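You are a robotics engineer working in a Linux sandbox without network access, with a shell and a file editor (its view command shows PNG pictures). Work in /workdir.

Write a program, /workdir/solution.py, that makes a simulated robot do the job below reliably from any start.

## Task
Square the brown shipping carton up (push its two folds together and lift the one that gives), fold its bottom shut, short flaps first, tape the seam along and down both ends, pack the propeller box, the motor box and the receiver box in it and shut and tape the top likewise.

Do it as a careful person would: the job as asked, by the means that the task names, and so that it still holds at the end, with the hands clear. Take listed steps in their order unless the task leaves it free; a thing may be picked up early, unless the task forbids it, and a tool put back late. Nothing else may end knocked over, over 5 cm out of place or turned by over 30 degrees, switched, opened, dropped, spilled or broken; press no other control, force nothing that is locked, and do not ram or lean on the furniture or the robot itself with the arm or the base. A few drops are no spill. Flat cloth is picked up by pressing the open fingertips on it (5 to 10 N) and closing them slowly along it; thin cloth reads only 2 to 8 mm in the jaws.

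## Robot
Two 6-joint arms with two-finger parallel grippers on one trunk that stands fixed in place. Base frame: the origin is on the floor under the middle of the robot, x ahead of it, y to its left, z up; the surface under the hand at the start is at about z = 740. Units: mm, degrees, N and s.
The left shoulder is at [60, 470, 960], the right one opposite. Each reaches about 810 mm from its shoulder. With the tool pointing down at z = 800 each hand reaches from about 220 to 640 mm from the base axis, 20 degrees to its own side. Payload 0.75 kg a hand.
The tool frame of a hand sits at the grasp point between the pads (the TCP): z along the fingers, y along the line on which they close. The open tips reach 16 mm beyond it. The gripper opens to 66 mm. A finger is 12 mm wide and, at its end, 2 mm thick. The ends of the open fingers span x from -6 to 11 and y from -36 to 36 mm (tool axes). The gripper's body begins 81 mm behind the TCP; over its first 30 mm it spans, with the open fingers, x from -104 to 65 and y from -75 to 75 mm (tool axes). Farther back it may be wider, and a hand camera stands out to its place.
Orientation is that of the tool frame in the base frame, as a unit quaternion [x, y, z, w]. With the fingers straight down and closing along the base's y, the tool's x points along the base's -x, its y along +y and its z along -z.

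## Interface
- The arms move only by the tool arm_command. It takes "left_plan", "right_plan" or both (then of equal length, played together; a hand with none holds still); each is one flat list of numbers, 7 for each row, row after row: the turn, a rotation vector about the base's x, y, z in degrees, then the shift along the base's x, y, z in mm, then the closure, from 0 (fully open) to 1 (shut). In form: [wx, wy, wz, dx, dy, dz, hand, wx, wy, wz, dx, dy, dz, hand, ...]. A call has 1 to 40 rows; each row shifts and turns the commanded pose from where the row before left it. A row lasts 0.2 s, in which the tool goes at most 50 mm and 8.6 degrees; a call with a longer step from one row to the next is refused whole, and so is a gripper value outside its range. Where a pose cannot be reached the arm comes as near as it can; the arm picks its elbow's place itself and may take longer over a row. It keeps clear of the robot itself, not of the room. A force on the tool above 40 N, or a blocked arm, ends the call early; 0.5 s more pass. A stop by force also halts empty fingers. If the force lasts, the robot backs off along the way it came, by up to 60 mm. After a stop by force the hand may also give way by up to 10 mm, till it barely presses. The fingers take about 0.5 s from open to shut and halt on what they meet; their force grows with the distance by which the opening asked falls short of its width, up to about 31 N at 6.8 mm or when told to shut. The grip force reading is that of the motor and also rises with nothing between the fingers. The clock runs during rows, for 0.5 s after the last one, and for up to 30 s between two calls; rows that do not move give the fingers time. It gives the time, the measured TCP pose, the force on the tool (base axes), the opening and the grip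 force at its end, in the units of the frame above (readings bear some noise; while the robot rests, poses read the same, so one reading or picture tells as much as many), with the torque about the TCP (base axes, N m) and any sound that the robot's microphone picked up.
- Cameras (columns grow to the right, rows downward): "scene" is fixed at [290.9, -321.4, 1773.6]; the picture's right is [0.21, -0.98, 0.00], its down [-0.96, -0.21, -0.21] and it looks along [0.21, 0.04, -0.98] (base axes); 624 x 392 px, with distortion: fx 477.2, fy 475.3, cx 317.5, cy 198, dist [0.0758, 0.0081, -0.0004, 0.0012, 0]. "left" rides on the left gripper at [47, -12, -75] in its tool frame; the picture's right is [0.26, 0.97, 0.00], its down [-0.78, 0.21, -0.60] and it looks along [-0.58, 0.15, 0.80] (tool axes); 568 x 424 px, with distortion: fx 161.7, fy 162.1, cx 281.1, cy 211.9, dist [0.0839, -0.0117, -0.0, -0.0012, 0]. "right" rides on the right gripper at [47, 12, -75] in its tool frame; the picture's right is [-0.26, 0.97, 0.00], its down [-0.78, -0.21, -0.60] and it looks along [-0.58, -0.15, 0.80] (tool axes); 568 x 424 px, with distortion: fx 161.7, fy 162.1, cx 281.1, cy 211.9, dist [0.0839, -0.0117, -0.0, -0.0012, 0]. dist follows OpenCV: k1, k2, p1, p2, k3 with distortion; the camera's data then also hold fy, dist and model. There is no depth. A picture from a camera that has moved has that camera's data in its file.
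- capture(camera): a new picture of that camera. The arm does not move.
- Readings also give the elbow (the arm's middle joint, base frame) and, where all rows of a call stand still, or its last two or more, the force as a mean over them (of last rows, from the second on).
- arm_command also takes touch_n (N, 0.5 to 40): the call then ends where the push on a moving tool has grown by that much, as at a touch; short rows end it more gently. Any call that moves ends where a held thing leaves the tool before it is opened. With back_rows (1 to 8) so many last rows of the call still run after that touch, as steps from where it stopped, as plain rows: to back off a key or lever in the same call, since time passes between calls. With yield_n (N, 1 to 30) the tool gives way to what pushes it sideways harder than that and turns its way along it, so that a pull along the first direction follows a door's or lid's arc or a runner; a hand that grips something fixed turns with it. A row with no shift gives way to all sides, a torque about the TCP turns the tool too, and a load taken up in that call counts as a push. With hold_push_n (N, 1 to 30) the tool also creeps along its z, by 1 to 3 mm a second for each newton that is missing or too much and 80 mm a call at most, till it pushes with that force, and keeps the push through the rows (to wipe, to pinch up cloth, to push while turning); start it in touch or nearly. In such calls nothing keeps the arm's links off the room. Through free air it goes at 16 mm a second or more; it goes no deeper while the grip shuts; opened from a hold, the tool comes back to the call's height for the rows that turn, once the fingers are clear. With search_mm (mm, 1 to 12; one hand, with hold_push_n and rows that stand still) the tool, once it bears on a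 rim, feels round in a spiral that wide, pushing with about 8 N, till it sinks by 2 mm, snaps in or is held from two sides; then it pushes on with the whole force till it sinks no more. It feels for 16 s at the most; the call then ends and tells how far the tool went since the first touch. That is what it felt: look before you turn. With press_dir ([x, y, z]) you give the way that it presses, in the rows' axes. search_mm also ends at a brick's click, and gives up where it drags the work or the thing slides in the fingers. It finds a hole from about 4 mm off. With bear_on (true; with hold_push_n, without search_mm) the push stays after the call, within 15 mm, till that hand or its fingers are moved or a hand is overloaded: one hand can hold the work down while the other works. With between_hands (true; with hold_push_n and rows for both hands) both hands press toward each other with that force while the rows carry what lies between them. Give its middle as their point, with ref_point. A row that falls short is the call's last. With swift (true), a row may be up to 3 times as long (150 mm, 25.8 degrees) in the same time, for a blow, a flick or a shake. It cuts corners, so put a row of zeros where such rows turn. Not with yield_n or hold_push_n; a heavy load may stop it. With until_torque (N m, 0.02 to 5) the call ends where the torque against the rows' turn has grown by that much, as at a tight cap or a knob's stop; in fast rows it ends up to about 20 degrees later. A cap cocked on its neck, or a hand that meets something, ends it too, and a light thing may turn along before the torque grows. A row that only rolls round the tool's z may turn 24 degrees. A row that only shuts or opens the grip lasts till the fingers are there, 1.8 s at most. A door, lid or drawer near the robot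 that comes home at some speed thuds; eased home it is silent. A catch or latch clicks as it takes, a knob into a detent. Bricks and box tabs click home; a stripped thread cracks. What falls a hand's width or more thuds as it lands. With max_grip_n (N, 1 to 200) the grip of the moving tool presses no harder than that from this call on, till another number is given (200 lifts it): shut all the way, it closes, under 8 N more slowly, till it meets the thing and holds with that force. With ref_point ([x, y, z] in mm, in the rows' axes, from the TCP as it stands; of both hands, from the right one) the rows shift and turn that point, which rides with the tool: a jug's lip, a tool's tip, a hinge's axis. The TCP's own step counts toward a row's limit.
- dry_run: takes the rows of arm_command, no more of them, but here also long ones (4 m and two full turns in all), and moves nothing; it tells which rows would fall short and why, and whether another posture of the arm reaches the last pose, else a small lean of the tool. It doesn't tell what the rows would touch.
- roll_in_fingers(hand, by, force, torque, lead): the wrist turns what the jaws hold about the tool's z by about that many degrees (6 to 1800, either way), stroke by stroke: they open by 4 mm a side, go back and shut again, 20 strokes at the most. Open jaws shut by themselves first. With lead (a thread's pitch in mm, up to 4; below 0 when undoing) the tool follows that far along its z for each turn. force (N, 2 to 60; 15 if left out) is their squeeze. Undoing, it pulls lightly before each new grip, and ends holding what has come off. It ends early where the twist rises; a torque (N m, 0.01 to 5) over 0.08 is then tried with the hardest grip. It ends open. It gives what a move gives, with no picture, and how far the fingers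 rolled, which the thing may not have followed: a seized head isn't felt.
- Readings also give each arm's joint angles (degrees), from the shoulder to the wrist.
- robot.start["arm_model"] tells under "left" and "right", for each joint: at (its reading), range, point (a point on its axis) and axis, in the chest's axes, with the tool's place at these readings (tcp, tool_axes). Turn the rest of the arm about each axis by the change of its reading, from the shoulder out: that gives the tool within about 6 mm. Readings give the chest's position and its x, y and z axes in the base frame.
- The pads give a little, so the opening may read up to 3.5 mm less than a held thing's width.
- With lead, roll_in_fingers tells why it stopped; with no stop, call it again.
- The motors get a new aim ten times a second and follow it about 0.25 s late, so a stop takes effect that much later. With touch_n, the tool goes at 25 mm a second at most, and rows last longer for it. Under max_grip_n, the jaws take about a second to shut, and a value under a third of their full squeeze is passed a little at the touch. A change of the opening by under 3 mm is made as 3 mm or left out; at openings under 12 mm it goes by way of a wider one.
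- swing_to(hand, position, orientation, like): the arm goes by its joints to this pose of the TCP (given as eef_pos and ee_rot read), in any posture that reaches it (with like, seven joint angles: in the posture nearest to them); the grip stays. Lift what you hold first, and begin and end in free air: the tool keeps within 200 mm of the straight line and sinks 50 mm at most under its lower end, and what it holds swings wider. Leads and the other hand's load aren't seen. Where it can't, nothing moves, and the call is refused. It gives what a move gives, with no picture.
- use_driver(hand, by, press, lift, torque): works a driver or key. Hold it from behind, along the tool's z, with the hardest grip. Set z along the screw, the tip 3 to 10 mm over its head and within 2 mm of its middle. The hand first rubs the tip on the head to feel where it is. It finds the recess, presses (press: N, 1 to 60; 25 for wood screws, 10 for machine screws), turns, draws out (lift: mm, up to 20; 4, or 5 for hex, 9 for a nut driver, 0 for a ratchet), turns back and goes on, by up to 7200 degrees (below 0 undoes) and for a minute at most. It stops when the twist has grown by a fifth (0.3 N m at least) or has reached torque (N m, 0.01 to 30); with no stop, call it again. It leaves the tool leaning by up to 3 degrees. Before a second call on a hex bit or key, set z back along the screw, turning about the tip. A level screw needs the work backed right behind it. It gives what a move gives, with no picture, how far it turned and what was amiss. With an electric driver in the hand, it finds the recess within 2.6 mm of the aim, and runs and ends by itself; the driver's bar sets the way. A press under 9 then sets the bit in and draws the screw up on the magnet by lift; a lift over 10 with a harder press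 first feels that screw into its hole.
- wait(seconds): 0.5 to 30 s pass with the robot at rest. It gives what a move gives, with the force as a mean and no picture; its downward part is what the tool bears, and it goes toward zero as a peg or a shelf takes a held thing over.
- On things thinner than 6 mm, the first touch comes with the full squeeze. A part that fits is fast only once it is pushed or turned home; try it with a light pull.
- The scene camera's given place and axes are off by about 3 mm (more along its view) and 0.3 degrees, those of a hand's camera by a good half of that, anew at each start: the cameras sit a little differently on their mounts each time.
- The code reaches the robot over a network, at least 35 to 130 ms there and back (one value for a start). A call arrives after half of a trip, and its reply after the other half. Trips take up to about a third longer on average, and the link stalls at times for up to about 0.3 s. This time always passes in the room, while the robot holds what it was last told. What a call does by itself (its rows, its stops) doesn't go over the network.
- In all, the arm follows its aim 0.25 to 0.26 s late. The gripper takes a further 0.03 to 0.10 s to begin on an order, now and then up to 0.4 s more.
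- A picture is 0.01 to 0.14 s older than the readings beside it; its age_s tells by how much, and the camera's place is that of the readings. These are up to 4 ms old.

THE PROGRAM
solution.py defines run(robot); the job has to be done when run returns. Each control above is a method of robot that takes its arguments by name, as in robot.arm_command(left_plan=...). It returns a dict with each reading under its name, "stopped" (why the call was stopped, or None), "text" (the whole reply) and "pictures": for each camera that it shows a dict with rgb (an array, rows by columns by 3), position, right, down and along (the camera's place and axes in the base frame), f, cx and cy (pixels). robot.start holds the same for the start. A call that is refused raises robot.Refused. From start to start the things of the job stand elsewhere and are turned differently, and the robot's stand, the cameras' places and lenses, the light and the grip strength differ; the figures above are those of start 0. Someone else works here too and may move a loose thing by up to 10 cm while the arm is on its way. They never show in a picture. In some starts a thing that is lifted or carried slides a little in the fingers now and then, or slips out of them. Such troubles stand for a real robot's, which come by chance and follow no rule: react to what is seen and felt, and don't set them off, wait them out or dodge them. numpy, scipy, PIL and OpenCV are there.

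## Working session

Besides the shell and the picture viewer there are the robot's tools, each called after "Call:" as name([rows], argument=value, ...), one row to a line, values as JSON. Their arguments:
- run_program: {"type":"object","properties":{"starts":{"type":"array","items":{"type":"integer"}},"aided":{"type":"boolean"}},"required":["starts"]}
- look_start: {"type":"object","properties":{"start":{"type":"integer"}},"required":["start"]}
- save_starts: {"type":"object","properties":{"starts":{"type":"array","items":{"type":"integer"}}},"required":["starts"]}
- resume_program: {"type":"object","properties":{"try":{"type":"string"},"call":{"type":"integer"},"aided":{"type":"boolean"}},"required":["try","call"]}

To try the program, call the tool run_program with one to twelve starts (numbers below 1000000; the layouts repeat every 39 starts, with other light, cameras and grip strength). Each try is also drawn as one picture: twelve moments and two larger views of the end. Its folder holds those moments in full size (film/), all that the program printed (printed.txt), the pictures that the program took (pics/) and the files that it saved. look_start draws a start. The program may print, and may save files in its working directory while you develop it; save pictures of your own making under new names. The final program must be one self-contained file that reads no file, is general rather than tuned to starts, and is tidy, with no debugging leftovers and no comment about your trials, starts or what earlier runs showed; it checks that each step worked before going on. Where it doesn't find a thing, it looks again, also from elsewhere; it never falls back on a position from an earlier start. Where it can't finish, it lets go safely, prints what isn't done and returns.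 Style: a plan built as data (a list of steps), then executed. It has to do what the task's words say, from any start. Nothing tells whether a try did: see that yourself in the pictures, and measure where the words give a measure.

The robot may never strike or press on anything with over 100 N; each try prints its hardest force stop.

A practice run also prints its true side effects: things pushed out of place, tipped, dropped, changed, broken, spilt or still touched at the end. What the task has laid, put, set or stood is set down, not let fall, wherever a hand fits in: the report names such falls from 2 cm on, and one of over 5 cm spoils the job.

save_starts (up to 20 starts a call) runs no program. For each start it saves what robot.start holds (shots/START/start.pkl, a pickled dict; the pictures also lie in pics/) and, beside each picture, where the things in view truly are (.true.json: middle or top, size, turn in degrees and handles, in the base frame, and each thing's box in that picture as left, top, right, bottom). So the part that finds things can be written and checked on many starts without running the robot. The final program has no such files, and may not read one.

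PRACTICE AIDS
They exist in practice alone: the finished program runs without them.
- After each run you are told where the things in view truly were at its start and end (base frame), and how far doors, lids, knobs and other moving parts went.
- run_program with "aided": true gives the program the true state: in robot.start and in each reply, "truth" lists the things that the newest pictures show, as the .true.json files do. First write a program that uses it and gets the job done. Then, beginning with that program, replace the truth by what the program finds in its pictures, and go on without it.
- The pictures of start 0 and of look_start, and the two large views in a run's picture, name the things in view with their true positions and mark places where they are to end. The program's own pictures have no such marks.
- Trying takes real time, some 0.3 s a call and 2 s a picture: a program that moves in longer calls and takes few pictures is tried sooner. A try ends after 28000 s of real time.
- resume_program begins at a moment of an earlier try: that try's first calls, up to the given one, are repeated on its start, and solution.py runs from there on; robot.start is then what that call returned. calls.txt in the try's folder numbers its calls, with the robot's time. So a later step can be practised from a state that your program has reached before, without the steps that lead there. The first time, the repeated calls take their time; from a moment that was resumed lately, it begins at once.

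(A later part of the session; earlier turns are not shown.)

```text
truly, parts that move: brown shipping carton left wall turns from 90 (shut) to 0 (open) degrees: 2 at the start, 2 to 135 on the way, 87.9 at the end; brown shipping carton left top flap turns from 90 (shut) to 0 (open) degrees: 0 at the start, -1.4 to 160 on the way, 94.1 at the end; brown shipping carton front top flap turns from 90 (shut) to 0 (open) degrees: 0 at the start, -63.5 to 90.4 on the way, 90.4 at the end; brown shipping carton left bottom flap turns from 90 (shut) to 0 (open) degrees: 0 at the start, -1.4 to 158.5 on the way, 89.8 at the end; brown shipping carton back wall turns from 90 (shut) to 0 (open) degrees: 178 at the start, 45 to 178 on the way, 92.1 at the end; brown shipping carton front bottom flap turns from 90 (shut) to 0 (open) degrees: 0 at the start, -7.4 to 90.4 on the way, 90 at the end; brown shipping carton back top flap turns from 90 (shut) to 0 (open) degrees: 0 at the start, -64.1 to 90.4 on the way, 90.1 at the end; brown shipping carton back bottom flap turns from 90 (shut) to 0 (open) degrees: 0 at the start, -58.1 to 90.4 on the way, 90 at the end

start 37: the program ran to its end; ended at 874 s after 496 calls; force stops 0; side effects: none; picture: runs/090_start37/film.png
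truly, at the start (base frame, mm): brown shipping carton middle [412.0, -127.0, 742.0], turned -75.0 degrees; propeller box middle [481.0, 236.0, 757.0], turned -87.0 degrees; brown shipping carton inside top [369.0, -139.0, 828.0], turned -75.0 degrees; motor box middle [380.0, 141.0, 760.0], turned 101.0 degrees; receiver box middle [542.0, 84.0, 755.0], turned 57.0 degrees; brown shipping carton left bottom flap middle [316.0, -117.0, 749.0], turned to 0.0 degrees (shut 90.0, open 0.0); brown shipping carton front bottom flap middle [322.0, -152.0, 742.0], turned to 0.0 degrees (shut 90.0, open 0.0); brown shipping carton left wall middle [403.0, -93.0, 749.0], turned to 2.0 degrees (shut 90.0, open 0.0); brown shipping carton back bottom flap middle [367.0, -315.0, 752.0], turned to 0.0 degrees (shut 90.0, open 0.0); brown shipping carton back wall middle [458.0, -290.0, 752.0], turned to 178.0 degrees (shut 90.0, open 0.0); brown shipping carton left top flap middle [490.0, -69.0, 749.0], turned to 0.0 degrees (shut 90.0, open 0.0); brown shipping carton front top flap middle [503.0, -102.0, 742.0], turned to 0.0 degrees (shut 90.0, open 0.0); brown shipping carton back top flap middle [548.0, -265.0, 752.0], turned to 0.0 degrees (shut 90.0, open 0.0)
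truly, at the end (base frame, mm): brown shipping carton middle [394.0, -25.0, 792.0], turned -20.0 degrees; brown shipping carton back wall middle [342.0, -190.0, 792.0], turned to 92.1 degrees (shut 90.0, open 0.0); brown shipping carton back top flap middle [356.0, -150.0, 843.0], turned to 90.2 degrees (shut 90.0, open 0.0); brown shipping carton right top flap middle [442.0, -135.0, 837.0], turned to 93.2 degrees (shut 90.0, open 0.0); brown shipping carton left top flap middle [294.0, -80.0, 834.0], turned to 96.3 degrees (shut 90.0, open 0.0); red tape gun middle [507.0, -581.0, 769.0], turned 3.0 degrees
truly, parts that move: brown shipping carton left bottom flap turns from 90 (shut) to 0 (open) degrees: 0 at the start, -1.4 to 158.7 on the way, 89.8 at the end; brown shipping carton front bottom flap turns from 90 (shut) to 0 (open) degrees: 0 at the start, -7.7 to 90.4 on the way, 90 at the end; brown shipping carton left wall turns from 90 (shut) to 0 (open) degrees: 2 at the start, 2 to 135 on the way, 87.9 at the end; brown shipping carton back bottom flap turns from 90 (shut) to 0 (open) degrees: 0 at the start, -63.1 to 90.4 on the way, 90 at the end; brown shipping carton back wall turns from 90 (shut) to 0 (open) degrees: 178 at the start, 45 to 178 on the way, 92.1 at the end; brown shipping carton left top flap turns from 90 (shut) to 0 (open) degrees: 0 at the start, -0.9 to 164.1 on the way, 96.3 at the end; brown shipping carton front top flap turns from 90 (shut) to 0 (open) degrees: 0 at the start, -62.7 to 90.4 on the way, 90.4 at the end; brown shipping carton back top flap turns from 90 (shut) to 0 (open) degrees: 0 at the start, -63.6 to 90.5 on the way, 90.2 at the end

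start 42: the program ran to its end; ended at 812 s after 467 calls; force stops 0; side effects: none; picture: runs/090_start42/film.png
truly, at the start (base frame, mm): brown shipping carton middle [435.0, -105.0, 742.0], turned -90.0 degrees; propeller box middle [366.0, 231.0, 757.0], turned 173.0 degrees; brown shipping carton inside top [390.0, -105.0, 828.0], turned -90.0 degrees; motor box middle [383.0, 107.0, 760.0], turned 136.0 degrees; receiver box middle [547.0, 195.0, 755.0], turned 80.0 degrees; brown shipping carton left bottom flap middle [345.0, -70.0, 749.0], turned to 0.0 degrees (shut 90.0, open 0.0); brown shipping carton front bottom flap middle [341.0, -105.0, 742.0], turned to 0.0 degrees (shut 90.0, open 0.0); brown shipping carton left wall middle [435.0, -70.0, 749.0], turned to 2.0 degrees (shut 90.0, open 0.0); brown shipping carton back bottom flap middle [341.0, -275.0, 752.0], turned to 0.0 degrees (shut 90.0, open 0.0); brown shipping carton back wall middle [435.0, -275.0, 752.0], turned to 178.0 degrees (shut 90.0, open 0.0); brown shipping carton left top flap middle [525.0, -70.0, 749.0], turned to 0.0 degrees (shut 90.0, open 0.0); brown shipping carton front top flap middle [529.0, -105.0, 742.0], turned to 0.0 degrees (shut 90.0, open 0.0); brown shipping carton back top flap middle [529.0, -275.0, 752.0], turned to 0.0 degrees (shut 90.0, open 0.0)
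truly, at the end (base frame, mm): brown shipping carton middle [388.0, -24.0, 792.0], turned -20.0 degrees; brown shipping carton back wall middle [336.0, -189.0, 792.0], turned to 92.3 degrees (shut 90.0, open 0.0); brown shipping carton back top flap middle [351.0, -149.0, 843.0], turned to 90.1 degrees (shut 90.0, open 0.0); red tape gun middle [456.0, -545.0, 769.0], turned 12.0 degrees; brown shipping carton right top flap middle [436.0, -134.0, 837.0], turned to 93.1 degrees (shut 90.0, open 0.0); brown shipping carton left top flap middle [288.0, -79.0, 835.0], turned to 95.5 degrees (shut 90.0, open 0.0); brown shipping carton front top flap middle [374.0, -64.0, 843.0], turned to 90.4 degrees (shut 90.0, open 0.0)
truly, parts that move: brown shipping carton left bottom flap turns from 90 (shut) to 0 (open) degrees: 0 at the start, -1.3 to 158.7 on the way, 89.8 at the end; brown shipping carton front bottom flap turns from 90 (shut) to 0 (open) degrees: 0 at the start, -7.1 to 90.3 on the way, 90 at the end; brown shipping carton left wall turns from 90 (shut) to 0 (open) degrees: 2 at the start, 2 to 135 on the way, 87.7 at the end; brown shipping carton back bottom flap turns from 90 (shut) to 0 (open) degrees: 0 at the start, -60.3 to 90.4 on the way, 90 at the end; brown shipping carton back wall turns from 90 (shut) to 0 (open) degrees: 178 at the start, 45 to 178 on the way, 92.3 at the end; brown shipping carton left top flap turns from 90 (shut) to 0 (open) degrees: 0 at the start, -1.3 to 162.4 on the way, 95.5 at the end; brown shipping carton front top flap turns from 90 (shut) to 0 (open) degrees: 0 at the start, -62.8 to 90.4 on the way, 90.4 at the end; brown shipping carton back top flap turns from 90 (shut) to 0 (open) degrees: 0 at the start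, -62.6 to 90.4 on the way, 90.1 at the end

start 48: the program ran to its end; ended at 791 s after 455 calls; force stops 0; side effects: none; picture: runs/090_start48/film.png
truly, at the start (base frame, mm): brown shipping carton middle [385.0, -105.0, 742.0], turned -90.0 degrees; propeller box middle [475.0, 112.0, 757.0], turned -89.0 degrees; brown shipping carton inside top [340.0, -105.0, 828.0], turned -90.0 degrees; motor box middle [356.0, 182.0, 760.0], turned 141.0 degrees; receiver box middle [572.0, 143.0, 755.0], turned 165.0 degrees; brown shipping carton left bottom flap middle [295.0, -70.0, 749.0], turned to 0.0 degrees (shut 90.0, open 0.0); brown shipping carton left wall middle [385.0, -70.0, 749.0], turned to 2.0 degrees (shut 90.0, open 0.0); brown shipping carton back bottom flap middle [291.0, -275.0, 752.0], turned to 0.0 degrees (shut 90.0, open 0.0); brown shipping carton front bottom flap middle [291.0, -105.0, 742.0], turned to 0.0 degrees (shut 90.0, open 0.0); brown shipping carton back wall middle [385.0, -275.0, 752.0], turned to 178.0 degrees (shut 90.0, open 0.0); brown shipping carton left top flap middle [475.0, -70.0, 749.0], turned to 0.0 degrees (shut 90.0, open 0.0); brown shipping carton front top flap middle [479.0, -105.0, 742.0], turned to 0.0 degrees (shut 90.0, open 0.0); brown shipping carton back top flap middle [479.0, -275.0, 752.0], turned to 0.0 degrees (shut 90.0, open 0.0)
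truly, at the end (base frame, mm): brown shipping carton middle [393.0, -20.0, 792.0], turned -19.0 degrees; red tape gun middle [414.0, -540.0, 769.0], turned 12.0 degrees; brown shipping carton back wall middle [343.0, -186.0, 792.0], turned to 92.3 degrees (shut 90.0, open 0.0); brown shipping carton back top flap middle [357.0, -145.0, 843.0], turned to 90.2 degrees (shut 90.0, open 0.0); brown shipping carton right top flap middle [442.0, -130.0, 837.0], turned to 92.8 degrees (shut 90.0, open 0.0); brown shipping carton left top flap middle [294.0, -76.0, 835.0], turned to 95.9 degrees (shut 90.0, open 0.0)
truly, parts that move: brown shipping carton left bottom flap turns from 90 (shut) to 0 (open) degrees: 0 at the start, -1.4 to 158.5 on the way, 89.8 at the end; brown shipping carton left wall turns from 90 (shut) to 0 (open) degrees: 2 at the start, 2 to 135 on the way, 87.7 at the end; brown shipping carton back bottom flap turns from 90 (shut) to 0 (open) degrees: 0 at the start, -63.5 to 90.4 on the way, 90 at the end; brown shipping carton front bottom flap turns from 90 (shut) to 0 (open) degrees: 0 at the start, -7 to 90.3 on the way, 90 at the end; brown shipping carton back wall turns from 90 (shut) to 0 (open) degrees: 178 at the start, 45 to 178 on the way, 92.3 at the end; brown shipping carton left top flap turns from 90 (shut) to 0 (open) degrees: 0 at the start, -1.3 to 163.4 on the way, 95.9 at the end; brown shipping carton front top flap turns from 90 (shut) to 0 (open) degrees: 0 at the start, -64.6 to 90.4 on the way, 90.4 at the end; brown shipping carton back top flap turns from 90 (shut) to 0 (open) degrees: 0 at the start, -63.1 to 90.4 on the way, 90.2 at the end

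start 51: the program ran to its end; ended at 247 s after 139 calls; force stops 0; side effects: none; picture: runs/090_start51/film.png
truly, at the start (base frame, mm): brown shipping carton middle [294.0, -168.0, 742.0], turned -80.0 degrees; propeller box middle [337.0, 178.0, 757.0], turned -175.0 degrees; brown shipping carton inside top [250.0, -176.0, 828.0], turned -80.0 degrees; motor box middle [315.0, 19.0, 760.0], turned -15.0 degrees; receiver box middle [489.0, 25.0, 755.0], turned 166.0 degrees; brown shipping carton left top flap middle [376.0, -117.0, 749.0], turned to 0.0 degrees (shut 90.0, open 0.0); brown shipping carton left wall middle [287.0, -133.0, 749.0], turned to 2.0 degrees (shut 90.0, open 0.0); brown shipping carton front top flap middle [386.0, -151.0, 742.0], turned to 0.0 degrees (shut 90.0, open 0.0); brown shipping carton left bottom flap middle [199.0, -150.0, 749.0], turned to 0.0 degrees (shut 90.0, open 0.0); brown shipping carton back top flap middle [417.0, -318.0, 752.0], turned to 0.0 degrees (shut 90.0, open 0.0); brown shipping carton back wall middle [324.0, -335.0, 752.0], turned to 178.0 degrees (shut 90.0, open 0.0); brown shipping carton front bottom flap middle [201.0, -185.0, 742.0], turned to 0.0 degrees (shut 90.0, open 0.0); brown shipping carton back bottom flap middle [232.0, -352.0, 752.0], turned to 0.0 degrees (shut 90.0, open 0.0); leaflet middle [687.0, -273.0, 873.0], turned -94.0 degrees
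truly, at the end (base frame, mm): brown shipping carton middle [325.0, -37.0, 876.0], turned -65.0 degrees; propeller box middle [303.0, 289.0, 757.0], turned 0.0 degrees; brown shipping carton inside top [404.0, -1.0, 921.0], turned -65.0 degrees; motor box middle [431.0, 291.0, 760.0], turned 0.0 degrees; receiver box middle [577.0, 290.0, 755.0], turned 179.0 degrees; brown shipping carton right bottom flap middle [461.0, -161.0, 966.0], turned to 1.0 degrees (shut 90.0, open 0.0); red tape gun middle [448.0, -584.0, 769.0], turned -2.0 degrees; brown shipping carton right wall middle [461.0, -162.0, 876.0], turned to 54.9 degrees (shut 90.0, open 0.0); brown shipping carton left bottom flap middle [360.0, 59.0, 966.0], turned to 0.8 degrees (shut 90.0, open 0.0); brown shipping carton front bottom flap middle [326.0, -37.0, 970.0], turned to 1.3 degrees (shut 90.0, open 0.0); brown shipping carton left wall middle [360.0, 59.0, 876.0], turned to 54.9 degrees (shut 90.0, open 0.0); brown shipping carton right top flap middle [460.0, -163.0, 786.0], turned to -1.4 degrees (shut 90.0, open 0.0)
truly, parts that move: brown shipping carton left top flap turns from 90 (shut) to 0 (open) degrees: 0 at the start, -2.1 to 1.1 on the way, 0.6 at the end; brown shipping carton left wall turns from 90 (shut) to 0 (open) degrees: 2 at the start, 2 to 135 on the way, 54.9 at the end; brown shipping carton front top flap turns from 90 (shut) to 0 (open) degrees: 0 at the start, -1.8 to 2.5 on the way, -1.2 at the end; brown shipping carton left bottom flap turns from 90 (shut) to 0 (open) degrees: 0 at the start, -1.4 to 10.5 on the way, 0.8 at the end; brown shipping carton back top flap turns from 90 (shut) to 0 (open) degrees: 0 at the start, -2.1 to 16.7 on the way, 4.7 at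 the end; brown shipping carton back wall turns from 90 (shut) to 0 (open) degrees: 178 at the start, 45 to 178 on the way, 130.6 at the end; brown shipping carton front bottom flap turns from 90 (shut) to 0 (open) degrees: 0 at the start, -8 to 1.7 on the way, 1.3 at the end; brown shipping carton back bottom flap turns from 90 (shut) to 0 (open) degrees: 0 at the start, -60.6 to 0 on the way, -29.2 at the end

start 53: the program ran to its end; ended at 863 s after 470 calls; force stops 0; side effects: none; picture: runs/090_start53/film.png
truly, at the start (base frame, mm): brown shipping carton middle [409.0, -213.0, 742.0], turned -105.0 degrees; propeller box middle [340.0, 45.0, 757.0], turned -94.0 degrees; brown shipping carton inside top [366.0, -201.0, 828.0], turned -105.0 degrees; motor box middle [250.0, 88.0, 760.0], turned 174.0 degrees; receiver box middle [457.0, 116.0, 755.0], turned 125.0 degrees; brown shipping carton front top flap middle [499.0, -238.0, 742.0], turned to 0.0 degrees (shut 90.0, open 0.0); brown shipping carton left wall middle [418.0, -179.0, 749.0], turned to 2.0 degrees (shut 90.0, open 0.0); brown shipping carton left top flap middle [505.0, -203.0, 749.0], turned to 0.0 degrees (shut 90.0, open 0.0); brown shipping carton back wall middle [363.0, -376.0, 752.0], turned to 178.0 degrees (shut 90.0, open 0.0); brown shipping carton back top flap middle [454.0, -401.0, 752.0], turned to 0.0 degrees (shut 90.0, open 0.0); brown shipping carton front bottom flap middle [318.0, -188.0, 742.0], turned to 0.0 degrees (shut 90.0, open 0.0); brown shipping carton left bottom flap middle [331.0, -155.0, 749.0], turned to 0.0 degrees (shut 90.0, open 0.0); brown shipping carton back bottom flap middle [273.0, -352.0, 752.0], turned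 to 0.0 degrees (shut 90.0, open 0.0); leaflet middle [714.0, -290.0, 873.0], turned -90.0 degrees; red tape gun middle [354.0, -646.0, 769.0], turned 10.0 degrees
truly, at the end (base frame, mm): brown shipping carton middle [394.0, -21.0, 792.0], turned -20.0 degrees; red tape gun middle [360.0, -642.0, 769.0], turned 10.0 degrees; brown shipping carton back wall middle [342.0, -186.0, 792.0], turned to 92.1 degrees (shut 90.0, open 0.0); brown shipping carton back top flap middle [356.0, -146.0, 843.0], turned to 90.1 degrees (shut 90.0, open 0.0)
truly, parts that move: brown shipping carton front top flap turns from 90 (shut) to 0 (open) degrees: 0 at the start, -63.3 to 90.4 on the way, 90.4 at the end; brown shipping carton left wall turns from 90 (shut) to 0 (open) degrees: 2 at the start, 2 to 135 on the way, 87.9 at the end; brown shipping carton left top flap turns from 90 (shut) to 0 (open) degrees: 0 at the start, -1.3 to 162 on the way, 95.5 at the end; brown shipping carton back wall turns from 90 (shut) to 0 (open) degrees: 178 at the start, 45 to 178 on the way, 92.1 at the end; brown shipping carton back top flap turns from 90 (shut) to 0 (open) degrees: 0 at the start, -65.6 to 90.4 on the way, 90.1 at the end; brown shipping carton front bottom flap turns from 90 (shut) to 0 (open) degrees: 0 at the start, -7.3 to 90.4 on the way, 90 at the end; brown shipping carton left bottom flap turns from 90 (shut) to 0 (open) degrees: 0 at the start, -1.4 to 158.7 on the way, 89.8 at the end; brown shipping carton back bottom flap turns from 90 (shut) to 0 (open) degrees: 0 at the start, -62.6 to 90.4 on the way, 90 at the end
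```

```bash
cd /workdir && dev/S 090 | cut -c1-260 | head -150; wc -l dev/core.py dev/eye.py dev/job.py
```

```text
== 090_start29: FAILED set the boxes aside [116 181s  
     set the boxes aside: it did not work
     set the boxes aside: it did not work
     set the boxes aside: it did not work
     set the boxes aside: it did not work
== 090_start30: ALL DONE [520 908s  [1.0, 1.0, 1.0 [1.0, 1.0, 1.0  0.0 0.0; 0.0 0.0; 0.84 1.0; 0.0 0.96; 0.93 0.99;
     pack the receiver box: stopped in row 6 (left hand): the held thing left the tool; the commanded pose is now the measured one
== 090_start32: FAILED find the things [90 111s  
     find the things: the propeller box is not in sight
     find the things: the propeller box is not in sight
     find the things: the propeller box is not in sight
     find the things: the propeller box is not in sight
== 090_start33: ALL DONE [481 824s  [1.0, 1.0, 1.0 [1.0, 1.0, 1.0  0.0 1.0; 0.95 1.0; 0.88 1.0;
     set the boxes aside: the fingers came down on the motor box
== 090_start35: ALL DONE [469 856s  [1.0, 1.0, 1.0 [1.0, 1.0, 1.0  0.75 1.0; 0.96 1.0; 0.91 1.0;
== 090_start37: ALL DONE [494 874s  [1.0, 1.0, 1.0 [0.99, 1.0, 1.0  0.0 1.0; 0.68 0.85; 0.92 1.0;
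     shut and tape the top: stopped in row 11 (right hand): the held thing left the tool; the commanded pose is now the measured one
== 090_start42: ALL DONE [465 811s  [1.0, 1.0, 1.0 [1.0, 1.0, 1.0  0.08 1.0; 0.0 1.0; 0.93 1.0;
== 090_start48: ALL DONE [453 791s  [0.98, 1.0, 1.0 [1.0, 1.0, 1.0  0.0 1.0; 0.72 1.0; 0.97 1.0;
== 090_start51: FAILED fold the bottom's short flaps [136 245s  
     fold the bottom's short flaps: it did not work
     fold the bottom's short flaps: the right hand cannot reach [ 545.  -45. 1024.]
     fold the bottom's short flaps: the right hand cannot reach [ 546.  -45. 1024.]
     fold the bottom's short flaps: the right hand cannot reach [ 546.  -45. 1024.]
== 090_start53: ALL DONE [469 863s  [1.0, 1.0, 1.0 [1.0, 1.0, 1.0  0.03 1.0; 1.04 1.0; 0.88 1.0;
== 090_start55: FAILED set the boxes aside [128 189s  
     set the boxes aside: it did not work
     set the boxes aside: it did not work
     set the boxes aside: it did not work
     set the boxes aside: it did not work
== 090_start61: ALL DONE [498 881s  [1.0, 1.0, 1.0 [1.0, 1.0, 1.0  0.75 1.0; 0.92 1.0; 0.96 1.0;
     shut and tape the top: stopped in row 7 (right hand): the force on the tool passed its limit at 40 N (the readings are from after 
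  290 dev/core.py
  582 dev/eye.py
 1070 dev/job.py
 1942 total
```

```bash
cd /workdir && cat dev/core.py
```

```text
import math
import re
from collections import namedtuple
from contextlib import suppress
from itertools import chain, product

import cv2
import numpy as np
from scipy.optimize import least_squares
from scipy.spatial.transform import Rotation

A = np.array
X, Y, Z = np.eye(3)
norm = np.linalg.norm
TABLE = 740.0
HANDS = ("left", "right")


class Trouble(Exception):
    """A step did not work."""


# ---------------------------------------------------------------- geometry

def unit(v):
    return A(v, float) / norm(v)


def level(v):
    return unit(v * A([1, 1, 0]))


def cs(deg):
    return math.cos(math.radians(deg)), math.sin(math.radians(deg))


def wrap(deg, period=360):
    return (deg + period / 2) % period - period / 2


def turn(vector):
    return Rotation.from_rotvec(np.radians(vector)).as_matrix()


def rotvec(R):
    return np.degrees(Rotation.from_matrix(R).as_rotvec())


def heading(deg):
    return A([*cs(deg), 0])


def bearing(v):
    return math.degrees(math.atan2(v[1], v[0]))


def at(p, z):
    return A([p[0], p[1], z], float)


def tool(z, y):
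    """Tool axes with the fingers along z, closing as nearly as possible along y."""
    z = unit(z)
    y = unit(y - z * (y @ z))
    return np.column_stack([np.cross(y, z), y, z])


def lowest(R, width=66):
    """How far the fingertips reach below the grasp point."""
    return -min(R[2] @ [x, y * (width / 2 + 3), 16] for x in (-3, 10) for y in (-1, 1))


def leaning(toward, lean, y):
    """Tool axes that point down, the tips swung by lean toward a level direction."""
    k, s = cs(lean)
    return tool(s * toward - k * Z, y)


# ---------------------------------------------------------------- arms

SHOULDER = {"left": A([60, 470, 960.0]), "right": A([60, -470, 960.0])}
UPPER_ARM, FOREARM, HAND, TIP, SPAN = A([59.5, 0, 300]), 300.0, 199.8, 16.0, 66.0
LIMITS = A([[-175, -104, 2, -175, -105, -175], [175, 70, 178, 175, 126, 175]])
FRICTION = A([0.12, 0.58, 0.47, 0.22, 0.25, 0.18])
SAG = A([0, 0.7, 0.5, 0, 0, 0])
COMPLIANCE = A([0.8, 0.22, 0.26, 1.2, 0.4, 1.2])
NO_PUSH = np.zeros(3)


def forward(hand, q):
    upper = turn(Z * q[0]) @ turn(Y * q[1])
    fore = upper @ turn(Y * q[2])
    R = fore @ turn(Z * q[3]) @ turn(Y * q[4]) @ turn(Z * q[5])
    return SHOULDER[hand] + upper @ UPPER_ARM + FOREARM * fore[:, 2] + HAND * R[:, 2], R


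def inverse(hand, p, R, near=None):
    """Joint angles for a pose (wrist bent down, or nearest to near); None if out of reach."""
    w = p - HAND * R[:, 2] - SHOULDER[hand]
    d, up = norm(w), norm(UPPER_ARM)
    if not 100 < d < up + FOREARM - 1:
        return None
    crank = math.atan2(UPPER_ARM[0], UPPER_ARM[2])
    pitch = math.atan2(norm(w[:2]), w[2]) - math.acos((up ** 2 + d * d - FOREARM ** 2) / (2 * up * d))
    elbow = math.pi - math.acos((up ** 2 + FOREARM ** 2 - d * d) / (2 * up * FOREARM))
    arm = np.degrees([math.atan2(w[1], w[0]), pitch - crank, elbow + crank])
    M = (turn(Z * arm[0]) @ turn(Y * (arm[1] + arm[2]))).T @ R
    wrist = np.degrees([math.atan2(M[1, 2], M[0, 2]), math.acos(np.clip(M[2, 2], -1, 1)),
                        math.atan2(M[2, 1], -M[2, 0])])
    flipped = wrap(wrist * [1, -1, 1] + [180, 0, 180])
    if near is not None and abs(wrap(flipped - near[3:])).sum() < abs(wrap(wrist - near[3:])).sum():
        wrist = flipped
    return np.r_[arm, wrist]


def give(hand, q, forces):
    """By how many degrees the joints give when the hand exerts forces, each at a point in tool axes."""
    forces = [(point, force) for point, force in forces if force.any()]
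    if not forces:
        return np.zeros(6)
    poses = [forward(hand, q + step) for step in np.eye(7, 6)]
    work = A([sum((p + R @ point) @ force for point, force in forces) for p, R in poses])
    return COMPLIANCE * (work[:6] - work[6]) / math.radians(1000)


def ease(hand, p, R):
    """Degrees by which a pose keeps clear of the joint limits and of a straight wrist."""
    q = inverse(hand, p, R)
    if q is None:
        return -99
    return min(*(q - LIMITS[0]), *(LIMITS[1] - q), q[2] - 40, 168 - q[2], q[4] - 8, 160 - abs(q[3]))


class Arm:
    """One arm: its readings, and the rows that lead it to a pose despite sag and joint friction."""
    astray, point, weight, bent = False, NO_PUSH, (NO_PUSH, NO_PUSH), np.zeros(6)  #D

    def __init__(self, hand, reply):
        self.hand, self.offset = hand, np.zeros(6)
        self.read(reply)
        self.sag, self.side, self.bent = SAG.copy(), np.zeros(6), np.zeros(6)
        self.grip, self.push, self.point, self.weight = 0.0, NO_PUSH, NO_PUSH, (NO_PUSH, NO_PUSH)
        self.astray = False  # whether a row has fallen short, so that the commanded pose is in doubt
        self.command = forward(hand, self.q - SAG)
        self.aim, self.goal = self.q, (self.p, self.R)

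    def read(self, reply):
        hand = self.hand
        self.width, self.force = reply[hand + "_width"], A(reply[hand + "_wrist_force"])
        joints = A(reply[hand + "_joint angles"])[[0, 1, 3, 4, 5, 6]]
        if hand == "left":
            joints = joints * [-1, 1, 1, -1, 1, -1]
        q = inverse(hand, A(reply[hand + "_eef_pos"]), Rotation.from_quat(reply[hand + "_ee_rot"]).as_matrix(), joints)
        self.q = (joints if q is None else q) + self.offset
        self.p, self.R = forward(hand, self.q)

    def correct(self, by):
        """Take into account that the joints truly stand by this much beyond their readings."""
        self.offset, self.q, self.aim = self.offset + by, self.q + by, self.aim + by
        self.goal = self.p, self.R = forward(self.hand, self.q)

    def solve(self, p, R, near):
        q = inverse(self.hand, p, R, near)
        if q is None or (q < LIMITS[0]).any() or (q > LIMITS[1]).any():
            raise Trouble(f"the {self.hand} hand cannot reach {p.round()}")
        return q

    def line(self, q0, p, R, steps):
        """Joint angles along the straight way from q0 to a pose."""
        p0, R0 = forward(self.hand, q0)
        way = [q0]
        for t in np.arange(1, steps + 1) / steps:
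            way.append(self.solve(p0 + t * (p - p0), turn(t * rotvec(R @ R0.T)) @ R0, way[-1]))
            if abs(way[-1] - way[-2]).max() > 60:
                raise Trouble(f"the {self.hand} wrist would whip round near {p.round()}")
        return way[1:]

    def row(self, q, grip, push):
        bent = give(self.hand, q, [(self.point, push), self.weight])
        loaded = q + bent
        self.side = np.clip(self.side + (loaded - self.aim - self.bent) / 0.08, -1, 1)
        self.aim, self.bent, self.grip, self.push = q, bent, grip, push
        (p0, R0), (p, R) = self.command, forward(self.hand, loaded - self.offset - self.sag + FRICTION * self.side)
        step = np.r_[rotvec(R @ R0.T), p - p0]
        step /= max(1, norm(step[:3]) / 8.5, norm(step[3:]) / 49)
        self.command = p0 + step[3:], turn(step[:3]) @ R0
        return [*step, grip]

    def learn(self):
        """After a move through free air: take what is left of the error for sag."""
        if self.astray:
            self.command = forward(self.hand, self.q + self.bent - self.offset - self.sag + FRICTION * self.side)
            self.aim, self.astray = self.q, False
        gain = 0.5 if norm(self.p - self.goal[0]) < 6 else 0.85
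        self.sag = np.clip(self.sag + gain * wrap(self.q - self.aim) * (abs(self.side) > 0.9), SAG - 1.5, SAG + 1.5)
        if abs(self.q[4]) < 15:
            self.sag[[3, 5]] = 0
        self.aim = self.q

    def halt(self):
        self.command, self.goal = forward(self.hand, self.q - self.offset), (self.p, self.R)
        self.aim, self.side, self.bent, self.push = self.q, np.zeros(6), np.zeros(6), NO_PUSH


class Body:
    """Both arms. A waypoint is (position, axes, closure, force to exert); None keeps what the one before had."""

    def __init__(self, robot):
        self.robot = robot
        self.arms = {hand: Arm(hand, robot.start) for hand in HANDS}
        self.heard = []

    def __getitem__(self, hand):
        return self.arms[hand]

    def rows(self, plans, speed, by_joints):
        count = max(map(len, plans.values()))
        state = {hand: (self[hand].aim, *self[hand].goal, self[hand].grip, self[hand].push) for hand in plans}
        ways = {hand: [] for hand in plans}
        for i in range(count):
            targets, steps = {}, 1
            for hand, plan in plans.items():
                q0, *old = state[hand]
                new = (*plan[min(i, len(plan) - 1)], None, None, None)
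                p, R, grip, push = targets[hand] = [o if n is None else n for o, n in zip(old, new)]
                poses = [forward(hand, q0), (p, R)]
                steps = max(steps, math.ceil(norm(push - old[3]) / 5))
                if by_joints:
                    poses = [forward(hand, q) for q in np.linspace(q0, self[hand].solve(p, R, None), 9)]
                for (p0, R0), (p1, R1) in zip(poses, poses[1:]):
                    need = max(norm(p1 - p0) / speed, norm(rotvec(R1 @ R0.T)) / min(6.5, 1.5 + speed / 4))
                    steps = max(steps, math.ceil(need * (len(poses) - 1) - 1e-3))
            for hand, (p, R, grip, push) in targets.items():
                arm, (q0, *_, push0) = self[hand], state[hand]
                way = np.linspace(q0, arm.solve(p, R, None), steps + 1)[1:] if by_joints else arm.line(q0, p, R, steps)
                ways[hand] += [(q, grip, f) for q, f in zip(way, np.linspace(push0, push, steps + 1)[1:])]
                state[hand] = way[-1], p, R, grip, push
        for hand in plans:
            self[hand].goal = state[hand][1:3]
        return {hand: [self[hand].row(*step) for step in way] for hand, way in ways.items()}

    def move(self, speed=36, hold=0, by_joints=False, free=False, **plans):
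        """Play waypoints at speed mm a row."""
        rows = self.rows({h: p if isinstance(p, list) else [p] for h, p in plans.items()}, speed, by_joints)
        for hand in rows:
            rows[hand] += [[0] * 6 + [self[hand].grip]] * hold
        reply, lost = self.play(rows)
        for hand, arm in self.arms.items():
            arm.read(reply)
            if reply["stopped"] or (lost and hand in rows):
                arm.halt()
                arm.astray = not reply["stopped"]
            elif free and hand in rows:
                arm.learn()
        self.log(reply, plans)  #D
        if reply["stopped"] or lost:
            raise Trouble(reply["stopped"] or "the way is out of reach")

    def play(self, rows):
        """Send rows, going on after one that falls a little short. Returns the last reply and whether the way is lost."""
        done, missed, self.heard = 0, 0, []
        while True:
            reply = self.robot.arm_command(
                **{hand + "_plan": [float(v) for row in part[done:done + 40] for v in row] for hand, part in rows.items()})
            self.heard += str(reply.get("heard") or "").replace(",", " ").split()
            short = re.findall(r"(left|right) hand out of reach\D*(\d+).*?short by ([\d.]+) mm and ([\d.]+)", reply["text"])
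            for hand, _, mm, degrees in short:
                print('    SHORT', hand, _, mm, degrees, [v for k, v in reply.items() if 'reach' in k])  #D
                self[hand].astray, missed = True, missed + float(mm) + 3 * float(degrees) + 1
            done += int(short[0][1]) if short else 40
            if reply["stopped"] or missed > 45 or done >= max(map(len, rows.values())):
                return reply, missed > 45

    def log(self, reply, plans): pass  #D
#D
    def go(self, within=2.5, **how):
        """Move through free air and make up for what is left of the error."""
        self.move(free=True, **how)
        for _ in range(2):
            off = {h: (None,) for h in HANDS if h in how and self.lag(h) > within}
            if off:
                self.move(speed=3, free=True, **off)

    def lag(self, *hands):
        """How far the worst of these hands is from where it was sent."""
        return max(norm(self[hand].p - self[hand].goal[0]) for hand in hands)

    def shift(self, hand, by, grip=None, push=None):
        """The waypoint that lies by a step from the hand's last one."""
        return self[hand].goal[0] + by, None, grip, push
```

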